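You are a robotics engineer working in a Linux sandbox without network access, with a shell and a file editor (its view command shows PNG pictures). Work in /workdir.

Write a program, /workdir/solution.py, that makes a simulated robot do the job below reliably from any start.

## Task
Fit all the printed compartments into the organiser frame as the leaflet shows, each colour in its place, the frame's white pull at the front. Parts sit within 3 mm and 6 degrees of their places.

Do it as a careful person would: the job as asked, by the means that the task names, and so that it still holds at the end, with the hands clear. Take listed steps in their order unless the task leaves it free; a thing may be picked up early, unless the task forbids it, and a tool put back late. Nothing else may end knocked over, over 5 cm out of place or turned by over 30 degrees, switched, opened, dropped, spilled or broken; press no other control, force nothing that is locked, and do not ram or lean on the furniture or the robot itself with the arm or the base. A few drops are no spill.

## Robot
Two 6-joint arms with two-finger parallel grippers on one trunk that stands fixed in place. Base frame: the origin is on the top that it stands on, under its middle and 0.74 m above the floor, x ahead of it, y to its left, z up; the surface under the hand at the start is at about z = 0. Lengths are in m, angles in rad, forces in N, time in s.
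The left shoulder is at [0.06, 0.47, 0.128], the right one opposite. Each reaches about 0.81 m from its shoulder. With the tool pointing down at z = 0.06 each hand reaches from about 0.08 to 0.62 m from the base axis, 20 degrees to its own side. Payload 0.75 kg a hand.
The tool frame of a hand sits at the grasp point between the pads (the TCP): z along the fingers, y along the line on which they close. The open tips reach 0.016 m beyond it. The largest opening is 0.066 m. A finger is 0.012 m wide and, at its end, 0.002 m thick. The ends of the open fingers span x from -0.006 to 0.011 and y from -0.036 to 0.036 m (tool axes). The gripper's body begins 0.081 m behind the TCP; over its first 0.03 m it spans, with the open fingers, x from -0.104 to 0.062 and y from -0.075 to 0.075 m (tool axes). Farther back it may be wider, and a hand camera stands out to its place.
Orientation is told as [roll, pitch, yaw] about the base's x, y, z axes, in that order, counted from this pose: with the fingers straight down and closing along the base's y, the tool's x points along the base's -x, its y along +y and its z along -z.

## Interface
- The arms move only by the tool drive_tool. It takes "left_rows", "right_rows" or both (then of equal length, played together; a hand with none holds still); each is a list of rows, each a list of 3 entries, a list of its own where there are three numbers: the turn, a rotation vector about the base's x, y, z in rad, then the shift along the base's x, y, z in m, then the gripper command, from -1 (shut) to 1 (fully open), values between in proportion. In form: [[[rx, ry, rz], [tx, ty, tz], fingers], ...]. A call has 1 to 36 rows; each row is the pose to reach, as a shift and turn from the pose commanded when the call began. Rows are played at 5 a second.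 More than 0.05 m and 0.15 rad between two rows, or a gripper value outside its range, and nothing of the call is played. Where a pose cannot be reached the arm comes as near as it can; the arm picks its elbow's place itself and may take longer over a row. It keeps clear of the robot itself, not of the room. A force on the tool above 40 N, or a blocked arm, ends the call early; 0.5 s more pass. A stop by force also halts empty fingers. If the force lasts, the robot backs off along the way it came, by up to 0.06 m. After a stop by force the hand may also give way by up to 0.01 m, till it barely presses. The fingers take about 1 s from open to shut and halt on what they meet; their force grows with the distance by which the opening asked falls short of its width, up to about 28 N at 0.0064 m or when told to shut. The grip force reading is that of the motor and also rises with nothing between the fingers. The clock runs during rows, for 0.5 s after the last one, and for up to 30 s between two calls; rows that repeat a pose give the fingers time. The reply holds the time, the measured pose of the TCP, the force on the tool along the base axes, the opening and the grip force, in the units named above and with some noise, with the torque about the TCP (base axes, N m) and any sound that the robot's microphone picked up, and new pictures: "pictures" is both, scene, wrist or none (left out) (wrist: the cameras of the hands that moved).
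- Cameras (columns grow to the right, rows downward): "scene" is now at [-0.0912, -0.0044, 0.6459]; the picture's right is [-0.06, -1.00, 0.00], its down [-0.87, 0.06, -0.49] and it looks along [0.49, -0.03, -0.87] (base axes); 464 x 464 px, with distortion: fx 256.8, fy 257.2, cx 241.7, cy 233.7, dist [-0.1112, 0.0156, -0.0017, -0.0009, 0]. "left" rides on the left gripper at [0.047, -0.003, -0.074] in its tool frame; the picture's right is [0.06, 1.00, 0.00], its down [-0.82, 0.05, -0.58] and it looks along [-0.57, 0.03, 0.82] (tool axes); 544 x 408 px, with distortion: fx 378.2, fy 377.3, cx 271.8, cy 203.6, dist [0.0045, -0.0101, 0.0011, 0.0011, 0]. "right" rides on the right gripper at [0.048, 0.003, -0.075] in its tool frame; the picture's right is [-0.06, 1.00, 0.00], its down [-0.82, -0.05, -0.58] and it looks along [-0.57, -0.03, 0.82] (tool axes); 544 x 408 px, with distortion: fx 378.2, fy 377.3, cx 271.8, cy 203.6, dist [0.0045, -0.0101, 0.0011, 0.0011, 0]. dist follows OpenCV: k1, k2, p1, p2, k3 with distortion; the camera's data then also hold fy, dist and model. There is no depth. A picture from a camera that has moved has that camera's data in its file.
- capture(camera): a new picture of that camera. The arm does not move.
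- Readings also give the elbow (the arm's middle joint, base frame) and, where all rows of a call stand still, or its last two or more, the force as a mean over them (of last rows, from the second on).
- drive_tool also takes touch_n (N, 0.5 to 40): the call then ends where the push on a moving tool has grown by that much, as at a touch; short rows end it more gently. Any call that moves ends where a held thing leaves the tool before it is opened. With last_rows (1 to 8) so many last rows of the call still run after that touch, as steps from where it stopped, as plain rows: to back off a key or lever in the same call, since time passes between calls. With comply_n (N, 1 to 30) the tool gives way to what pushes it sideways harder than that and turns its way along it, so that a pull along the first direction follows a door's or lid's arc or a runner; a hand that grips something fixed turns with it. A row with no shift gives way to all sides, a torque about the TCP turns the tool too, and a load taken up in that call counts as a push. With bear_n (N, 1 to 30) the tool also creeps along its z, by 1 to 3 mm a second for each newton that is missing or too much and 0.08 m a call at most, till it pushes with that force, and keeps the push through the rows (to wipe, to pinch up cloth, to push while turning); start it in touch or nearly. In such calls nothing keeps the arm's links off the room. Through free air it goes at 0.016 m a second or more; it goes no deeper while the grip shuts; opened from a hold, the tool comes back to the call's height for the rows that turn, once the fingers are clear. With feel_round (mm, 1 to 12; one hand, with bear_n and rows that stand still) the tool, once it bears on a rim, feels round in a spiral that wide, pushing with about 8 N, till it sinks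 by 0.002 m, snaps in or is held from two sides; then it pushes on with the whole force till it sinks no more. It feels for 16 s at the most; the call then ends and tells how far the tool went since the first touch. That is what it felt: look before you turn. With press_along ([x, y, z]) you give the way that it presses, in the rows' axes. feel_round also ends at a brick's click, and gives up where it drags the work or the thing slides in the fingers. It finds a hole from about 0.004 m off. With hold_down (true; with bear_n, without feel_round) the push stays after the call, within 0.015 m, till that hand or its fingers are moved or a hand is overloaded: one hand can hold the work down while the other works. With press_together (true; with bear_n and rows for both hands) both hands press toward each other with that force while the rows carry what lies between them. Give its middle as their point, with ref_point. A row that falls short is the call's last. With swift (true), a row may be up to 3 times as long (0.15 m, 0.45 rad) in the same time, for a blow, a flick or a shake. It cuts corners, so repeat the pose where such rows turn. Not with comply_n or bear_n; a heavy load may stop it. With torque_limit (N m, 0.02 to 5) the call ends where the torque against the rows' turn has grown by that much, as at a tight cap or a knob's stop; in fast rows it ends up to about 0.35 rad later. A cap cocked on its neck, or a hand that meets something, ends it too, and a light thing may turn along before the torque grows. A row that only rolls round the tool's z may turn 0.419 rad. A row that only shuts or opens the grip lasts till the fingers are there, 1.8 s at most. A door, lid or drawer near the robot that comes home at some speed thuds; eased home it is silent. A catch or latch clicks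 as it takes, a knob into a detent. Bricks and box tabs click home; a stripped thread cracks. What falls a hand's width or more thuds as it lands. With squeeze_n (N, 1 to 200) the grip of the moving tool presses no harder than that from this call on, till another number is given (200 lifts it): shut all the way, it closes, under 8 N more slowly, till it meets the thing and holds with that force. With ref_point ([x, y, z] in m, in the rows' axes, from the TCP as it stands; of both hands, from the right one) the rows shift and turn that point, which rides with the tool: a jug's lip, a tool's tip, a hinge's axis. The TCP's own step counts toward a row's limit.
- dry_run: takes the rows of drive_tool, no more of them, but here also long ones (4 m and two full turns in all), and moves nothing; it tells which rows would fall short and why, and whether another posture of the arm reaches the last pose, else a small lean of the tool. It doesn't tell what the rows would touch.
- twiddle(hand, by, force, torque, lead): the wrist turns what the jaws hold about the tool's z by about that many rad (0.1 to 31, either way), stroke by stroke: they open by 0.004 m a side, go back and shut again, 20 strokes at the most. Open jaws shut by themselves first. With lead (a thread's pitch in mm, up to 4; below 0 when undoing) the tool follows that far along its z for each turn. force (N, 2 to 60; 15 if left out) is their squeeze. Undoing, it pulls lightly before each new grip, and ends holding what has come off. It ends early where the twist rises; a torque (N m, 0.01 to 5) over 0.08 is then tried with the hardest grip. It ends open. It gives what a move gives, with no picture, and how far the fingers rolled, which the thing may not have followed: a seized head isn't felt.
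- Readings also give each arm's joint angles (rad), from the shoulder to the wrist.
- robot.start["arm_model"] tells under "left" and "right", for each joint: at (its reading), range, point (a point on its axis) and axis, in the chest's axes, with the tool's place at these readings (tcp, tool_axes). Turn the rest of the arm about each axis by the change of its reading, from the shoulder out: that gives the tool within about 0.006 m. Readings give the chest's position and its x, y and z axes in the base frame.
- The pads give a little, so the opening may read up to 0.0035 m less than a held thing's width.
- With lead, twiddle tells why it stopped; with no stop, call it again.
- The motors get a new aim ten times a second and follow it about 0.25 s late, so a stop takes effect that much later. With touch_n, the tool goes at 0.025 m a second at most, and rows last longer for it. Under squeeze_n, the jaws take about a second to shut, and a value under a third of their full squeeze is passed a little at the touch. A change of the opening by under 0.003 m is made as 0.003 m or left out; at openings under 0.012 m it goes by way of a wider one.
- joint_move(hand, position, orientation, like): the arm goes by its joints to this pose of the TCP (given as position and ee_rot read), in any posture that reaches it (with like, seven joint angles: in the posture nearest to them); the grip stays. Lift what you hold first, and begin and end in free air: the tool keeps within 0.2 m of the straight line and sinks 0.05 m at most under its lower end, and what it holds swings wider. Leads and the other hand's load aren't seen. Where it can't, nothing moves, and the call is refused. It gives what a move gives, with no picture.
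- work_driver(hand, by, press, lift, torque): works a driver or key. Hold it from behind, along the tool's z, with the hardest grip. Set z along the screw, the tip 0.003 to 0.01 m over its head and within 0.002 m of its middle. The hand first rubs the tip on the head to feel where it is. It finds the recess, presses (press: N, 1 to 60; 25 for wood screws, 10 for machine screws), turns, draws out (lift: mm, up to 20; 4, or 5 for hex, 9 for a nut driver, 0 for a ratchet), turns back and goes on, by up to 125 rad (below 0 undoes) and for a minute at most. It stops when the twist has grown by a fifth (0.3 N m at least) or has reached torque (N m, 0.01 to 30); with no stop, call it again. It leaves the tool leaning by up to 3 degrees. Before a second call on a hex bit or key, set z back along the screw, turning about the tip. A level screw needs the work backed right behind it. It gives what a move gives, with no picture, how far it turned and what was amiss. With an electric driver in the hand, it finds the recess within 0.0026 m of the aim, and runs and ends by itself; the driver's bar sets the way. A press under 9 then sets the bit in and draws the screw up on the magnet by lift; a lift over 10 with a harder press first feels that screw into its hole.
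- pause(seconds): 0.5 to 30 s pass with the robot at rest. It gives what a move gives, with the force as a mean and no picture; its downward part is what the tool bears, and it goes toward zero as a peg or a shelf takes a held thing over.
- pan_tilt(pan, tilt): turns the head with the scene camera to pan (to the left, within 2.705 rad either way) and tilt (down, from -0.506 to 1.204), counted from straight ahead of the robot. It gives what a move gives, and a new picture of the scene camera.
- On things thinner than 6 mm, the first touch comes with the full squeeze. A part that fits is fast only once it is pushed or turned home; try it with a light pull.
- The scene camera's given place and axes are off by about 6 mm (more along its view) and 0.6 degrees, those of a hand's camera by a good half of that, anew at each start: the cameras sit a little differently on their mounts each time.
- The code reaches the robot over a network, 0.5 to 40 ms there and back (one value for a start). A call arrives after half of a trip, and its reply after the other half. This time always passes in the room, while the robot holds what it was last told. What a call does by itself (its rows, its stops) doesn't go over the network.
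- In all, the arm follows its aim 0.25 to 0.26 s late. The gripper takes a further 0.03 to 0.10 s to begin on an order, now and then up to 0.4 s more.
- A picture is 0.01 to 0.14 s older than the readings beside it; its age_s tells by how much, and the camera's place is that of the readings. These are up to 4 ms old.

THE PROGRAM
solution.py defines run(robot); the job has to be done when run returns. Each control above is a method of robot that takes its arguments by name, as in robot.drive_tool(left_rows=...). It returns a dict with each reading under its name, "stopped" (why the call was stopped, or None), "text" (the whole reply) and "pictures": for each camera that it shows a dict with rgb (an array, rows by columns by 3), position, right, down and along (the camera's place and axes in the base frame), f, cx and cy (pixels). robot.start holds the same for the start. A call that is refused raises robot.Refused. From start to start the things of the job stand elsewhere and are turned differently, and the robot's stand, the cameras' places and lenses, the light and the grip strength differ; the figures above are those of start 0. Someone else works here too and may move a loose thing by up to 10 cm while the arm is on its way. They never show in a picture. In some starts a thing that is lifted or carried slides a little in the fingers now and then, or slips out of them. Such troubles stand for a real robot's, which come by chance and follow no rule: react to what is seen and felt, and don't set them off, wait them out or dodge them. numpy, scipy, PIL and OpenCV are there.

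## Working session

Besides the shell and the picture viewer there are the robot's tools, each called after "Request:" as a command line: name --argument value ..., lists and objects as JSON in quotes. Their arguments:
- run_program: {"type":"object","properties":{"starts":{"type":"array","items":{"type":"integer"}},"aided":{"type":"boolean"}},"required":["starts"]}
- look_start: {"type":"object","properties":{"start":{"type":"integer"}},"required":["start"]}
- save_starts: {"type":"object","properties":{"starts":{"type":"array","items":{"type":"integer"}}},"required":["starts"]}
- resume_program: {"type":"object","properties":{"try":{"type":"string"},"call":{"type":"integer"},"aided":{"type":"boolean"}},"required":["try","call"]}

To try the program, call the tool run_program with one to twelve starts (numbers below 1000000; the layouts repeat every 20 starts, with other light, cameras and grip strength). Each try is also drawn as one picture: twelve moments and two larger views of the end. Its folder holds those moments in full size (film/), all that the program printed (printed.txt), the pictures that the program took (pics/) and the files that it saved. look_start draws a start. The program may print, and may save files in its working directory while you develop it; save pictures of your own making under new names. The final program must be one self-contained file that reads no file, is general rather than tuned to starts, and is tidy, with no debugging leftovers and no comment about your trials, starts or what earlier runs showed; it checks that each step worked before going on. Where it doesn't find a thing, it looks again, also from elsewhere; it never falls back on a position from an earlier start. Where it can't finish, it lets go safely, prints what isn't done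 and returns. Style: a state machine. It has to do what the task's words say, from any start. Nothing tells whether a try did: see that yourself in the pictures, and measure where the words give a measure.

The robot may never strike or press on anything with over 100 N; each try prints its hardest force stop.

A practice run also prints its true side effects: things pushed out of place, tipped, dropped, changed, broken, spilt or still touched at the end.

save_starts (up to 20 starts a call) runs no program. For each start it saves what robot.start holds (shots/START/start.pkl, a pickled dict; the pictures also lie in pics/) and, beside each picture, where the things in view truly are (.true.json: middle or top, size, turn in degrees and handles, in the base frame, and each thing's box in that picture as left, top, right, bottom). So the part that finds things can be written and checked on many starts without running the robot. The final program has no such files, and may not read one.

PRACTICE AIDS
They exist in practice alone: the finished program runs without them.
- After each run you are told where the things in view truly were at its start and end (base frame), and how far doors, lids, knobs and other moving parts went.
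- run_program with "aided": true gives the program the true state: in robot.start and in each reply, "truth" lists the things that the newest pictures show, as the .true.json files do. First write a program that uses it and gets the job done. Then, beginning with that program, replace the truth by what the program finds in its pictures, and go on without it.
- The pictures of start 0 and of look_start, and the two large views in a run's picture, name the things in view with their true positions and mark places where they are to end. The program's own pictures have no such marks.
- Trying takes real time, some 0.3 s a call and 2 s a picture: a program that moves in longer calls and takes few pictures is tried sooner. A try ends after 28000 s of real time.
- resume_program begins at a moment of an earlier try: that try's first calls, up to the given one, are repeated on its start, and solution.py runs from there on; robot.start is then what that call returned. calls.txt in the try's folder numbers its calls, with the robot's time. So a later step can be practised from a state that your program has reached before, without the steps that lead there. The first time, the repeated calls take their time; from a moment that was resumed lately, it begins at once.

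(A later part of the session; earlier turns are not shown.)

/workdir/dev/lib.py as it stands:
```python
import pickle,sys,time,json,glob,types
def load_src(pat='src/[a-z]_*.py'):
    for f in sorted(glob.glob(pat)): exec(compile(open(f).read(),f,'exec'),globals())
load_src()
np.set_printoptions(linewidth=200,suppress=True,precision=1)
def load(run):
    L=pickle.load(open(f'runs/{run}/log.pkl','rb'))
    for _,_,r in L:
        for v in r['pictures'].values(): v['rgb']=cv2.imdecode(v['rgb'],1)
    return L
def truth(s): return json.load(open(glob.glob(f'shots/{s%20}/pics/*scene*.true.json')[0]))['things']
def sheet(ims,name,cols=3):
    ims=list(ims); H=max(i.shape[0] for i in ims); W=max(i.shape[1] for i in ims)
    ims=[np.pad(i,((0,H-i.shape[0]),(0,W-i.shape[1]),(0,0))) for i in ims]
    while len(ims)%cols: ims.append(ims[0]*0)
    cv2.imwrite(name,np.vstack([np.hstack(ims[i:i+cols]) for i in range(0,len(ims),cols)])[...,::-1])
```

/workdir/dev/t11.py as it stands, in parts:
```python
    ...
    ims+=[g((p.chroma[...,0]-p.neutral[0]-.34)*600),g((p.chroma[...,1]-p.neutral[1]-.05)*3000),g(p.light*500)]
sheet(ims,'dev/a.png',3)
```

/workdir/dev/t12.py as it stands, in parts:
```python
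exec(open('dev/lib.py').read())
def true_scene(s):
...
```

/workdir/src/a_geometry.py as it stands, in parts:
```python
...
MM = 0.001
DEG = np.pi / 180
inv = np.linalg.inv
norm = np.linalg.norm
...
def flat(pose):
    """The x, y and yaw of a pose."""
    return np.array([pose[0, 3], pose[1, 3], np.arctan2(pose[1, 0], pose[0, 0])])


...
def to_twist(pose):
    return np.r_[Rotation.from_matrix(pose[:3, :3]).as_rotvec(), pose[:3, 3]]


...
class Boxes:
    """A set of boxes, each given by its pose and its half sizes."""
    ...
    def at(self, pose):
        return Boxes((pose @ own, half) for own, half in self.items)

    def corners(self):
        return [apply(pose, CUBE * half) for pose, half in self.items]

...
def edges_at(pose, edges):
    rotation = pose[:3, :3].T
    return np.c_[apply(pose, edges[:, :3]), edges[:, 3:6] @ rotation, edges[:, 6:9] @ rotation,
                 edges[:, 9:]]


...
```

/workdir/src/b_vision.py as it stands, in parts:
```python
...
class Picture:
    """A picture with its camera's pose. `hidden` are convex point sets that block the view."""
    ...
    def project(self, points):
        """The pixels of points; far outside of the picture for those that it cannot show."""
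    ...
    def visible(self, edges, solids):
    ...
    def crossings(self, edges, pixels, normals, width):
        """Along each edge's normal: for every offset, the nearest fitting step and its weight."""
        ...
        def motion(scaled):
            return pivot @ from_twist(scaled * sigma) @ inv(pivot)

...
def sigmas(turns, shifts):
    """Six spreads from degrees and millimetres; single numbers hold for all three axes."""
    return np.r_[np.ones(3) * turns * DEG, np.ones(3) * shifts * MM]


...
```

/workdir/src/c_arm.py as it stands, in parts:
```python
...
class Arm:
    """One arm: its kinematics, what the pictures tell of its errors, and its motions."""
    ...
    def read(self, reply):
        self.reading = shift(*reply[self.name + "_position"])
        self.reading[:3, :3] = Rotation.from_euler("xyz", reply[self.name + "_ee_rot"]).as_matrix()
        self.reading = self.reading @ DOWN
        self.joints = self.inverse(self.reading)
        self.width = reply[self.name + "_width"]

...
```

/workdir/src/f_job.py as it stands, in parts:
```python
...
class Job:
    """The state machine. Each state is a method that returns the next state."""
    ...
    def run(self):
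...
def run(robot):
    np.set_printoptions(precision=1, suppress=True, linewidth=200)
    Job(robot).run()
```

Request:
run_program --starts '[1]'

```text
start 1: the program ran to its end; ended at 351 s after 150 calls; force stops 0; side effects: none; picture: runs/009_start1/film.png
truly, at the start (base frame, m): organiser frame middle [0.367, 0.076, 0.014], turned -92.0 degrees; corner compartment middle [0.458, 0.425, 0.028], turned 3.0 degrees; long compartment middle [0.494, -0.236, 0.028], turned -93.0 degrees; square compartment middle [0.289, -0.139, 0.028], turned -85.0 degrees; double compartment middle [0.474, 0.284, 0.028], turned -87.0 degrees; double compartment middle [0.392, -0.175, 0.028], turned -3.0 degrees; double compartment middle [0.284, 0.295, 0.028], turned 3.0 degrees; square compartment middle [0.357, 0.281, 0.028], turned 180.0 degrees; square compartment middle [0.275, -0.244, 0.028], turned 30.0 degrees; corner compartment middle [0.386, -0.292, 0.028], turned -93.0 degrees; square compartment middle [0.278, 0.435, 0.028], turned -83.0 degrees; square compartment middle [0.357, 0.389, 0.028], turned -77.0 degrees; parts board middle [0.389, -0.23, 0.005], turned -93.0 degrees; parts board middle [0.386, 0.36, 0.005], turned -87.0 degrees; leaflet middle [0.673, 0.082, 0.133], turned -90.0 degrees
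truly, at the end (base frame, m): organiser frame middle [0.254, 0.037, 0.014], turned -90.0 degrees; corner compartment middle [0.458, 0.425, 0.028], turned 3.0 degrees; long compartment middle [0.324, -0.007, 0.029], turned -90.0 degrees; square compartment middle [0.289, -0.139, 0.028], turned -85.0 degrees; double compartment middle [0.474, 0.284, 0.028], turned -87.0 degrees; double compartment middle [0.392, -0.175, 0.028], turned -3.0 degrees; double compartment middle [0.284, 0.295, 0.028], turned 3.0 degrees; square compartment middle [0.357, 0.281, 0.028], turned 180.0 degrees; square compartment middle [0.275, -0.244, 0.028], turned 30.0 degrees; corner compartment middle [0.386, -0.292, 0.028], turned -93.0 degrees; square compartment middle [0.278, 0.435, 0.028], turned -83.0 degrees; square compartment middle [0.357, 0.389, 0.028], turned -77.0 degrees; parts board middle [0.386, 0.36, 0.005], turned -87.0 degrees; parts board middle [0.389, -0.23, 0.005], turned -93.0 degrees
  hover [-0.3 -0.  -0.3 -2.2 -3.1 48.1]
  low 0 [ 0.6  0.2 -0.2  0.2  4.3  3.9]
teal right seat [ 4.4  0.1 -0.1  0.5  4.2  1.8]
approach: the orange part is not where it was
approach: the orange part is not where it was
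approach: the orange part is not where it was
approach: the orange part is not where it was
approach: the orange part is not where it was
approach: the orange part is not where it was
approach: the orange part is not where it was
approach: the orange part is not where it was
approach: the orange part is not where it was
approach: the orange part is not where it was
approach: the orange part is not where it was
approach: the orange part is not where it was
approach: the orange part is not where it was
approach: the orange part is not where it was
approach: the orange part is not where it was
approach: the orange part is not where it was
approach: the orange part is not where it was
approach: the orange part is not where it was
approach: the orange part is not where it was
approach: the orange part is not where it was
approach: the orange part is not where it was
approach: the orange part is not where it was
approach: the orange part is not where it was
approach: the orange part is not where it was
approach: the orange part is not where it was
approach: the orange part is not where it was
approach: the orange part is not where it was
approach: the orange part is not where it was
approach: the orange part is not where it was
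approach: the orange part is not where it was
approach: the orange part is not where it was
approach: the orange part is not where it was
approach: the orange part is not where it was
approach: the orange part is not where it was
approach: the orange part is not where it was
approach: the orange part is not where it was
approach: the orange part is not where it was
approach: the orange part is not where it was
approach: the orange part is not where it was
approach: the orange part is not where it was
real 536 s
```

```bash
cd /workdir && cat > dev/replay.py <<'E'
# usage: replay.py RUN [last_call] [calls to draw, comma separated]
exec(open('dev/lib.py').read())
run_name=sys.argv[1]; last=int(sys.argv[2]) if len(sys.argv)>2 else 10**6
draw=[int(x) for x in sys.argv[3].split(',')] if len(sys.argv)>3 and sys.argv[3] else []
first=int(sys.argv[4]) if len(sys.argv)>4 else 0
L=load(run_name)
class End(Exception): pass
class Fake:
    class Refused(Exception): pass
    def __init__(s): s.start=L[0][2]; s.k=0
    def __getattr__(s,name):
        def call(**kw):
            s.k+=1
            if s.k>=len(L) or s.k>last: raise End('end')
            n,k0,r=L[s.k]
            if n!=name or {k for k in kw if 'rows' in k}!={k for k in k0 if 'rows' in k} or kw.get('pictures')!=k0.get('pictures'): raise End(f'diverged at {s.k}: {name} vs {n}')
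            return r
        return call
robot=Fake(); shown={}
_fit=Picture.fit; _search=Picture.search; _move=Arm.move; _print=print
def print(*a,**k):
    if robot.k>=first: _print(*a,**k)
def canvas(p):
    if robot.k not in shown:
        im=(255*(p.shot['rgb']/255.)**.8*(.65+.35*p.clear[...,None])).astype('u1'); z=816/im.shape[1]
        im=cv2.resize(im,None,fx=z,fy=z,interpolation=cv2.INTER_CUBIC); cv2.putText(im,str(robot.k),(5,25),0,.9,(255,0,0),2); shown[robot.k]=im
    return shown[robot.k],816/p.clear.shape[1]
def fit(p,edges,solids,pivot,sigma,blockers=Boxes(),**kw):
    f=_fit(p,edges,solids,pivot,sigma,blockers,**kw)
    print(f'   [{robot.k}] fit {sys._getframe(1).f_code.co_name} n{len(edges)} sup {f.support:.2f} cnt {f.count:.0f}',to_twist(inv(pivot)@f.motion@pivot)/sigmas(1,1),'spread %.2f %.2f'%((f.spread[:3]/DEG).max(),(f.spread[3:]/MM).max()))
    if robot.k in draw:
        im,z=canvas(p); seen=p.visible(edges_at(f.motion,edges),solids.at(f.motion)+blockers)
        if len(seen):
            px=p.project(seen[:,:3]); n=(p.project(seen[:,:3]+1e-4*seen[:,3:6])-px)[:,::-1]*(1,-1); n/=norm(n,axis=1)[:,None]
            n*=np.sign(((p.project(seen[:,:3]+1e-4*seen[:,6:9])-px)*n).sum(1))[:,None]
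            a,w=p.crossings(seen,px,n,4); ok=w[:,8]*np.exp(-.5*(a[:,8]/.8)**2)>.4
            for u,o in zip(px,ok): cv2.circle(im,tuple(int(x) for x in np.round((u+.5)*z-.5)),2 if not o else 1,(0,255,0) if o else (255,0,255),-1)
    return f
def search(p,score,body,guess,reach,sweep):
    pose,m=_search(p,score,body,guess,reach,sweep)
    if p.clear.shape[1]>500 or robot.k in draw: print(f'   [{robot.k}] search {m:.2f}',(flat(pose)-flat(guess))/(MM,MM,DEG))
    if robot.k in draw:
        im,z=canvas(p)
        for P in body.at(pose).corners(): cv2.polylines(im,[np.round(p.project(P[[1,3,7,5]])*z).astype('i4')],True,(0,200,255),1)
    return pose,m
def move(a,*poses,**kw):
    r=_move(a,*poses,**kw); e=to_twist(a.pose@inv(poses[-1])); e[3:]=(a.pose-poses[-1])[:3,3]
    print(f'[{robot.k}] {sys._getframe(1).f_code.co_name} {a.name[0]} at',np.round(a.pose[:3,3]*1000),'err',e/sigmas(1,1),'w%.1f'%(a.width*1000)); return r
Picture.fit=fit; Picture.search=search; Arm.move=move
job=Job(robot)
try: job.run()
except End as e: _print(e)
_print([a.estimate[:6]/DEG for a in job.arms],[a.neutral*100 for a in job.arms if a.neutral is not None])
if shown: sheet(shown.values(),'dev/a.png',2)
E
python dev/replay.py 009_start1 33 20,23,25,28,30,31
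```

```text
[1] park l at [268. 462. 206.] err [-0.5 -0.3  0.2 -1.6  1.7  5.5] w66.0
[2] park r at [ 268. -460.  206.] err [ 0.5  0.2  0.1 -1.6 -0.5  5.6] w66.0
   [3] fit calibrate n126 sup 0.87 cnt 99 [ 0.  -0.  -0.   2.8 -0.5 -4.7] spread 0.05 0.08
   [4] fit calibrate n126 sup 0.77 cnt 95 [ 0.  -0.  -0.  -1.5  1.9  5.5] spread 0.05 0.10
   [5] fit update n1456 sup 0.92 cnt 423 [-0.   0.  -1.5 -3.3  3.  -0. ] spread 0.15 0.78
   [5] fit find_boards n374 sup 0.75 cnt 218 [ 0.  -0.  -0.3 -5.7 -4.6  0. ] spread 0.15 0.82
   [5] fit find_boards n374 sup 0.89 cnt 278 [-0.  -0.  -0.  -8.3  2.6  0. ] spread 0.12 0.71
[6] travel l at [313. 164. 147.] err [ 0.8  0.9 -0.3 -2.3  0.3 -7.3] w66.0
   [6] search 0.73 [ 7.8 -4.7 -4. ]
   [6] fit fit_frame n1456 sup 0.61 cnt 215 [  1.1  -1.6   1.8  -8.1 -11.8  -0.5] spread 0.14 0.42
[7] travel l at [468.  69.  96.] err [-0.1  1.6  0.3  3.   1.4 -5.3] w24.3
   [7] fit fit_frame n1456 sup 0.98 cnt 91 [ 0.9 -0.8  0.8 -2.3 -3.4 -1.8] spread 0.23 0.43
[8] slide_frame l at [458.  61.  64.] err [-0.3 -0.1 -0.6 -2.1 -2.2 -1.4] w24.3
   [8] fit fit_frame n1456 sup 0.97 cnt 116 [ 0.2 -0.3 -0.  -0.7 -0.7  0.2] spread 0.23 0.39
[9] slide_frame l at [458.  62.  33.] err [ 0.1 -0.1  0.3 -0.6  1.4  1.7] w24.3
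[11] slide_frame l at [345.  29.  32.] err [ 0.6 -0.2  0.6  3.   6.   1.4] w4.7
[13] park l at [270. 461. 214.] err [ 1.3 -0.1  0.2 -0.2  0.5 14.4] w23.8
   [15] fit update n1456 sup 0.85 cnt 501 [-0.   0.   0.7 -2.3  7.5  0. ] spread 0.12 0.72
[16] travel r at [229. -34. 145.] err [-0.2  0.4  0.2  0.9 -0.5 -9.9] w66.0
   [16] search 0.73 [ -4.7 -25.4   3. ]
   [16] fit fit_frame n1456 sup 0.87 cnt 333 [-1.1  0.2 -0.6  3.9  8.  -0.5] spread 0.11 0.28
[17] travel r at [ 505. -283.  135.] err [ 0.9  1.7 -0.6 -0.8 -0.7  2.2] w66.0
   [17] search 0.87 [-9.5  0.  -1. ]
   [17] fit fit_part n308 sup 0.84 cnt 184 [ 0.  -0.5 -0.5 -7.1  0.   8.3] spread 0.70 0.27
[18] grip r at [ 495. -230.   76.] err [-0.4 -0.5  0.3 -0.9  1.2 -1. ] w66.0
   [18] fit fit_part n308 sup 0.97 cnt 153 [ 0.3  0.2 -0.2 -0.2 -2.2  0.3] spread 0.44 0.16
[19] grip r at [ 499. -232.   68.] err [ 0.2  0.1 -0.1  1.4 -0.9 -1. ] w66.0
[20] grip r at [ 496. -233.   49.] err [ 0.1 -0.  -0.1 -1.4 -1.3 -1.1] w66.0
[22] travel r at [329.  -1. 116.] err [-1.1 -0.2  0.2 -2.6  1.2 -2.5] w42.8
   [22] fit fit_part n308 sup 0.92 cnt 129 [ 0.1  0.  -0.2  0.4 -0.2  0. ] spread 0.31 0.10
   [22] fit fit_frame n1456 sup 0.59 cnt 35 [-0.6  0.7  0.1 -1.8 -3.7  1.5] spread 0.59 1.72
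[23] insert r at [332.  -7.  95.] err [ 0.2  0.  -0.2  2.7 -2.2 -2.9] w42.8
   [23] fit fit_part n308 sup 0.93 cnt 131 [ 0.1  0.  -0.   0.  -0.  -0. ] spread 0.30 0.10
   [23] fit fit_frame n1456 sup 0.59 cnt 33 [ 0.1  0.2  0.1 -0.4 -0.1 -1. ] spread 0.53 1.46
  hover [-0.3 -0.  -0.3 -2.2 -3.1 48.1]
[24] settle r at [328.  -6.  91.] err [ 0.2  0.2  0.  -1.  -0.1  1.6] w42.8
[25] settle r at [330.  -5.  92.] err [ 0.2 -0.5  0.1  1.6  0.8  2.4] w42.8
[26] settle r at [328.  -7.  86.] err [-0.7  0.4  0.1 -1.1 -1.5 -3.6] w42.8
[27] insert r at [328.  -5.  70.] err [ 0.4 -0.  -0.5 -0.4  0.8  1.2] w42.8
[28] insert r at [327.  -5.  50.] err [ 0.5 -0.1 -0.5 -0.8  0.5  2.4] w42.8
   [28] fit fit_part n308 sup 0.93 cnt 131 [ 0.   0.   0.   0.  -0.  -0.1] spread 0.30 0.10
   [28] fit fit_frame n1456 sup 0.68 cnt 86 [ 0.7 -0.7 -0.3  3.2  0.3 -1.5] spread 0.28 0.31
  low 0 [ 0.6  0.2 -0.2  0.2  4.3  3.9]
[30] release r at [326.  -5. 101.] err [ 0.3  0.  -0.1 -1.   1.5  1.5] w53.7
   [30] fit fit_part n308 sup 0.90 cnt 140 [ 4.2 -0.1 -0.3  0.1  1.9  1.5] spread 0.58 0.27
   [30] fit fit_frame n1456 sup 0.58 cnt 113 [ 0.1 -0.2 -0.2 -0.7 -0.5 -0.2] spread 0.24 0.42
teal right seat [ 4.4  0.1 -0.1  0.5  4.2  1.8]
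[31] park r at [ 270. -459.  212.] err [-1.3 -0.9  0.   0.1  1.4 12.4] w53.7
[32] travel l at [408. 460. 129.] err [ 0.1  0.2 -0.  -0.4 -1.6 -4.4] w66.0
   [32] search 0.46 [-12.5 -34.1 119. ]
   [32] fit fit_part n308 sup 0.16 cnt 31 [-0.5 -1.3  1.9  0.2  2.3 -1.3] spread 0.53 0.51
   [32] fit fit_part n308 sup 0.16 cnt 29 [ 1.  -0.3 -2.1  0.3 -5.2  0.7] spread 0.57 0.52
approach: the orange part is not where it was
[33] park l at [271. 461. 204.] err [ 0.  -0.6  0.3  0.7  0.6  3.9] w66.0
end
[array([-0.1, -0.1, -0.1, -2.9,  0.4,  1. ]), array([-0. , -0.2,  0.1,  0.1, -0.8,  1.6])] [array([-3.6, -1.1], dtype=float32), array([3.3, 0. ], dtype=float32)]
```

View /workdir/dev/a.png

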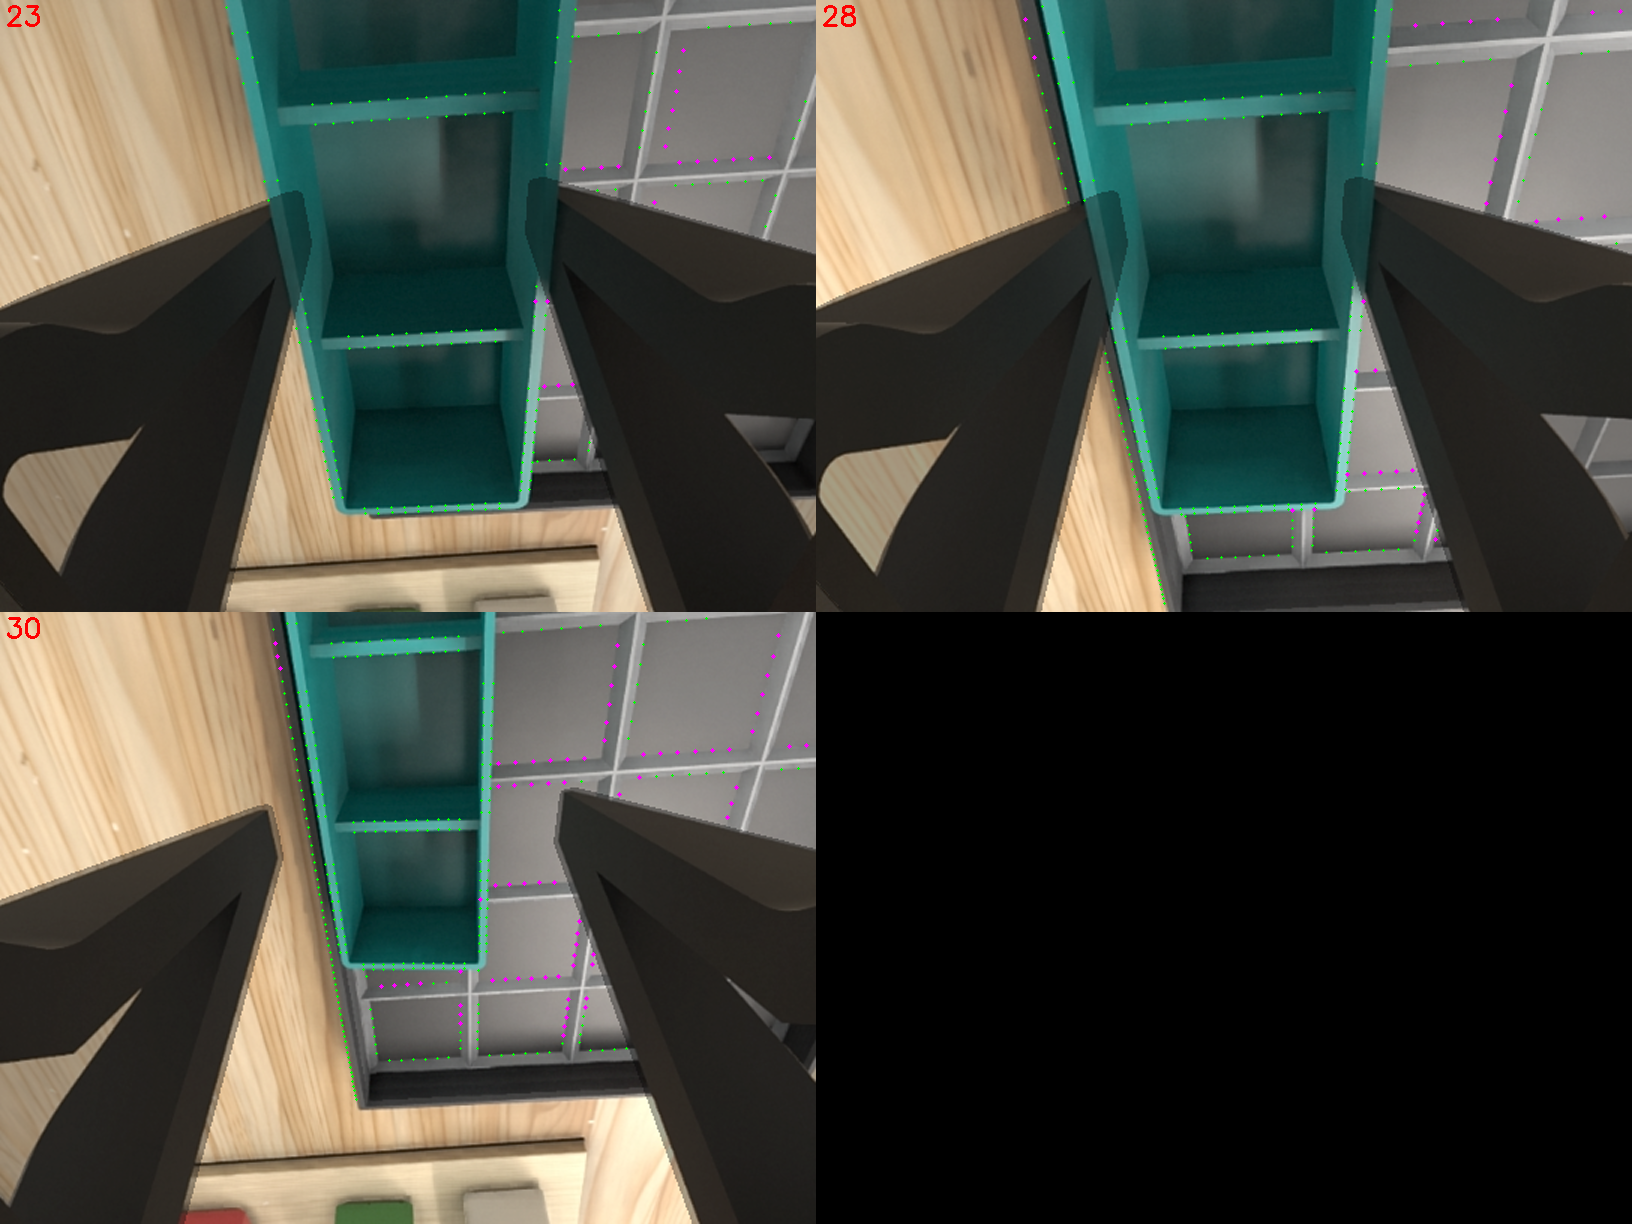

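```bash
cd /workdir; ls; ls runs dev; wc -l src/*.py; cat src/a_geometry.py
```

```text
dev
pics
runs
shots
solution.py
src
start0
dev:
a.png
b.png
base.py
build.sh
calib.py
kin0.py
lib.py
mont.py
mont0.png
mont1.png
park.py
replay.py
t1.py
t10.py
t11.py
t12.py
t2.py
t3.py
t4.py
t5.py
t6.py
t7.py
t8.py
t9.py
tail.py

runs:
002_start1
003_start2
004_start0
005_start0
006_start0
007_start0
007_start5
008_start0
008_start1
008_start2
008_start3
008_start4
008_start5
008_start6
008_start7
008_start8
008_start9
009_start1
  295 src/a_geometry.py
  256 src/b_vision.py
  221 src/c_arm.py
  166 src/d_plan.py
  154 src/e_scene.py
  301 src/f_job.py
 1393 total
"""Fits the printed compartments into the organiser frame, as the leaflet shows.

The head camera finds the things roughly. The hand cameras then fit edge models to them, so every
grip and every insertion is steered by the pose of the thing relative to the fingers.
"""
import cv2
import numpy as np
from scipy.spatial.transform import Rotation

MM = 0.001
DEG = np.pi / 180
inv = np.linalg.inv
norm = np.linalg.norm

# The leaflet's plan from above, the pull at its lower edge, and the order of its steps.
PLAN = ("OOTTT",
        "OYRBB",
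        "WGRVA",
        "WZPAA")
STEPS = (("T", "teal"), ("O", "orange"), ("B", "blue"), ("R", "red"), ("Y", "yellow"),
         ("V", "purple"), ("G", "green"), ("W", "white"), ("P", "pink"), ("Z", "yellow"),
         ("A", "grey"))

PITCH = 45 * MM
PART_HALF = 22 * MM
PART_HEIGHT = 38 * MM
FRAME_HALF = np.array([118, 95.5]) * MM
FRAME_FLOOR = 8 * MM
FRAME_HEIGHT = 28 * MM
BOARD_HEIGHT = 9 * MM
LEAFLET_HALF = 210 * MM
LEAFLET_LEAN = 27 * DEG
POLE_FOOT = 55 * MM
FULL_OPENING = 66 * MM
PAD = np.array([2.4, 0, 16]) * MM  # between the fingertips, in the tool frame
DOWN = np.diag([-1.0, 1, -1, 1])  # the tool pointing straight down


# ---------------------------------------------------------------------------------- geometry

def shift(x=0.0, y=0.0, z=0.0):
    pose = np.eye(4)
    pose[:3, 3] = x, y, z
    return pose


def turn(axis, angle):
    """Rotation about the x, y or z axis (0, 1, 2)."""
    i, j = (axis + 1) % 3, (axis + 2) % 3
    pose = np.eye(4)
    pose[i, i] = pose[j, j] = np.cos(angle)
    pose[j, i], pose[i, j] = np.sin(angle), -np.sin(angle)
    return pose


def planar(x, y, yaw, z=0.0):
    return shift(x, y, z) @ turn(2, yaw)


def flat(pose):
    """The x, y and yaw of a pose."""
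    return np.array([pose[0, 3], pose[1, 3], np.arctan2(pose[1, 0], pose[0, 0])])


def from_twist(twist):
    """The pose of a rotation vector and a shift."""
    pose = shift(*twist[3:])
    pose[:3, :3] = Rotation.from_rotvec(twist[:3]).as_matrix()
    return pose


def to_twist(pose):
    return np.r_[Rotation.from_matrix(pose[:3, :3]).as_rotvec(), pose[:3, 3]]


def apply(pose, points):
    return points @ pose[:3, :3].T + pose[:3, 3]


def wrap(angle):
    return (angle + np.pi) % (2 * np.pi) - np.pi


def tilt(pose):
    return np.arccos(np.clip(pose[2, 2], -1, 1))


def grid(*axes):
    return np.stack(np.meshgrid(*axes, indexing="ij"), -1).reshape(-1, len(axes))


CUBE = grid((-1.0, 1.0), (-1.0, 1.0), (-1.0, 1.0))


class Boxes:
    """A set of boxes, each given by its pose and its half sizes."""

    def __init__(self, items=()):
        self.items = list(items)
        self.inverse = np.array([inv(pose) for pose, _ in self.items]).reshape(-1, 4, 4)
        self.half = np.array([half for _, half in self.items]).reshape(-1, 1, 3)

    def __add__(self, other):
        return Boxes(self.items + other.items)

    def at(self, pose):
        return Boxes((pose @ own, half) for own, half in self.items)

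    def corners(self):
        return [apply(pose, CUBE * half) for pose, half in self.items]

    def local(self, points):
        return points @ self.inverse[:, :3, :3].transpose(0, 2, 1) + self.inverse[:, None, :3, 3]

    def distance(self, points):
        """From each point to the nearest box; negative inside of one."""
        out = np.abs(self.local(points)) - self.half
        each = norm(np.maximum(out, 0), axis=2) + np.minimum(out.max(2), 0)
        return each.min(0, initial=1.0)

    def hide(self, points, eye):
        """Which of the points cannot be seen from the eye."""
        start = self.local(points)
        way = self.local(eye[None]) - start + 1e-12
        half = self.half - 0.15 * MM
        a, b = (-half - start) / way, (half - start) / way
        enter, leave = np.minimum(a, b).max(2), np.maximum(a, b).min(2)
        return (np.maximum(enter, 0) < np.minimum(leave, 1)).any(0)


def box(low, high):
    """A box between two corners, given in millimetres."""
    low, high = np.array(low) * MM, np.array(high) * MM
    return Boxes([(shift(*(low + high) / 2), (high - low) / 2)])


# ------------------------------------------------------------------------------------ models

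# Colours as lines in the plane (log red/blue, log green/magenta), counted from neutral.
HUES = {
    "wood": ((0.33, 0.05), (0.75, 0.07)),
    "neutral": ((-0.05, 0.0), (0.06, 0.01)),
    "orange": ((1.2, -0.04), (1.8, 0.08), (2.9, 0.4)),
    "yellow": ((1.0, 0.35), (3.0, 1.15)),
    "red": ((0.9, -0.45), (1.25, -0.78), (1.9, -1.25)),
    "pink": ((0.45, -0.42), (0.85, -0.9)),
    "purple": ((-0.3, -0.35), (-0.8, -0.7)),
    "blue": ((-0.55, -0.06), (-1.1, 0.0), (-1.7, 0.13)),
    "teal": ((-0.45, 0.3), (-1.9, 1.0)),
    "green": ((0.15, 0.5), (-0.25, 1.2)),
}
HUE = {name: index for index, name in enumerate(HUES)}
ANY_HUE = -1
ANY_VIEW = (-1e3, 1e3)


def edge(start, end, side, hue, step=0, view=ANY_VIEW, spacing=3.0):
    """Samples of a straight edge (mm). Its surface lies towards `side` and has the given hue.

    `step` tells if that surface is brighter (1) or darker (-1) than what lies beyond the edge.
    The edge shows only while the slope of the line of sight towards `side` is within `view`.
    """
    start, end = np.array(start, float), np.array(end, float)
    count = round(norm(end - start) / spacing)
    points = start + (np.arange(count)[:, None] + 0.5) / count * (end - start)
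    rest = np.r_[(end - start) / norm(end - start), side, hue, step, view]
    return np.c_[points * MM, np.tile(rest, (count, 1))]


def edges_at(pose, edges):
    rotation = pose[:3, :3].T
    return np.c_[apply(pose, edges[:, :3]), edges[:, 3:6] @ rotation, edges[:, 6:9] @ rotation,
                 edges[:, 9:]]


INWARD, OUTWARD = (-1, 0, 0), (1, 0, 0)


class Part:
    """A compartment. Its frame lies under its middle, with the axes of the organiser frame."""

    def __init__(self, letter, colour):
        self.colour = colour
        self.hue = HUE.get(colour, HUE["neutral"])
        cells = PITCH * np.array([(column - 2, 1.5 - row) for row, line in enumerate(PLAN)
                                  for column, mark in enumerate(line) if mark == letter])
        self.slot = shift(*cells.mean(0), FRAME_FLOOR)
        self.cells = cells - cells.mean(0)
        self.symmetries = [quarter for quarter in (turn(2, k * np.pi / 2) for k in range(4))
                           if all(self.covers(quarter[:2, :2] @ cell, MM) for cell in self.cells)]
        self.body, self.core, self.walls, edges = Boxes(), Boxes(), Boxes(), []
        for cell in self.cells:
            self.body += box((-22, -22, 0), (22, 22, 38)).at(shift(*cell))
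            self.core += box((-21.5, -21.5, 4), (21.5, 21.5, 38)).at(shift(*cell))
            self.walls += box((-21, -21, 4), (21, 21, 6.7)).at(shift(*cell))
            for k in range(4):
                face = planar(*cell, k * np.pi / 2)
                shared = self.covers(cell + PITCH * face[:2, 0])
                wall, lines = self.divider() if shared else self.outer_wall()
                self.walls += wall.at(face)
                edges += [edges_at(face, line) for line in lines]
        self.edges = np.vstack(edges)
        self.corners = np.vstack(self.body.corners())
        self.pose = None
        self.seated = False
        self.attempts = 0

    def covers(self, point, within=PITCH / 2):
        return np.abs(self.cells - point).max(1).min() <= within + 1e-6

    def outer_wall(self):
        return box((20, -22, 4), (22, 22, 38)), [
            edge((20, -17, 38), (20, 17, 38), OUTWARD, self.hue, 1),
            edge((22, -17, 38), (22, 17, 38), INWARD, self.hue, view=(0.02, 9)),
            edge((22, -17, 4), (22, 17, 4), INWARD, self.hue, view=(-1, -0.1))]

    def divider(self):
        return box((21, -22, 4), (24, 22, 30)), [
            edge((21, -16, 30), (21, 16, 30), OUTWARD, self.hue, 1)]


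class Frame:
    """The organiser frame. Its frame lies under the middle of the grid, the pull towards -y."""

    def __init__(self):
        grey, edges = HUE["neutral"], []
        self.body = box((-118, -95.5, 0), (118, 95.5, 27))
        self.pull = box((-35, -107.5, 8), (35, -95.5, 22))
        self.walls = self.pull + box((-118, -95.5, 0), (118, 95.5, 8))
        for k in range(4):
            side = turn(2, k * np.pi / 2)
            a, b = np.roll(FRAME_HALF, k) / MM
            self.walls += box((a - 5, -b, 0), (a, b, 25.5)).at(side)
            self.walls += box((a - 3, -b, 0), (a - 2, b, 28)).at(side)
            for u, v in ((4 - b, -40), (40, b - 4)) if k == 3 else ((4 - b, b - 4),):
                edges += [edges_at(side, line) for line in (
                    edge((a, u, 3), (a, v, 3), INWARD, grey, -1, (-9, -0.1)),
                    edge((a, u, 25.5), (a, v, 25.5), INWARD, grey, -1, (0.05, 0.7)))]
            for cell in PITCH * grid(np.arange(5) - 2, np.arange(4) - 1.5):
                edges += [edges_at(shift(*cell) @ side, line) for line in (
                    edge((18.76, -16, 8), (18.76, 16, 8), OUTWARD, grey, 1, (-9, 0.6), 5),
                    edge((22.05, -16, 11.5), (22.05, 16, 11.5), OUTWARD, grey, 1, (1.15, 9), 5))]
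        self.edges = np.vstack(edges)
        self.pose = None


def finger_section(back, opening):
    """The x and y limits (mm) of a finger, so many millimetres behind its tip."""
    inner = opening / MM / 2
    outer = inner + 1.75 + min(0.444 * back, 14.3 + 0.15 * back)
    return (-2.5 - 0.36 * back, 7.3 + 0.2 * back), (inner + 0.1 * back - 0.1, outer)


def finger_points(opening, backs=(0, 3, 6, 9, 12, 16, 20, 25, 32, 43, 70)):
    """Points on the finger on the tool's +y side."""
    points = []
    for back in backs:
        xs, ys = finger_section(back, opening)
        points.append(grid(np.linspace(*xs, 3), ys, [16 - back]))
    return np.vstack(points) * MM


def finger_edges(opening):
    """The outlines of both fingers, as their own camera sees them."""
    def corner(back, i, j, side):
        xs, ys = finger_section(back, opening)
        return np.array([xs[i], side * ys[j], 16 - back])

    return np.vstack([line for s in (1, -1) for line in (
        edge(corner(4, 1, 1, s), corner(36, 1, 1, s), (-1, -s, 0), ANY_HUE, -1, spacing=1.5),
        edge(corner(6, 0, 0, s), corner(54, 0, 0, s), (1, s, 0), ANY_HUE, -1, spacing=2),
        edge(corner(0, 1, 0, s) - (1, 0, 0), corner(0, 0, 0, s) + (1, 0, 0), (0, s, -1), ANY_HUE,
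             -1, spacing=0.6))])


HAND_BODY = MM * np.vstack([
    grid(np.linspace(-104, 62, 8), np.linspace(-75, 75, 7), [-81]),
    grid((-104, 0, 70), (-75, 0, 75), (-111, -150))])


def hand_points(opening):
    finger = finger_points(opening)
    return np.vstack([finger, finger * (1, -1, 1), HAND_BODY])


def leaflet_boxes(foot):
    """The leaflet, from the pose of the middle of its lower edge."""
    return box((0, -210, 0), (30, 210, 300)).at(foot @ turn(1, LEAFLET_LEAN))


POLE = box((-30, -30, 0), (30, 30, 700))
BOARD = box((-150, -130, 0), (150, 130, 9))
BOARD_EDGES = np.vstack([
    edges_at(turn(2, k * np.pi / 2), edge((a, -b, 9), (a, b, 9), INWARD, HUE["wood"], 1))
    for k, (a, b) in enumerate(2 * [(150, 130), (130, 150)])])
```

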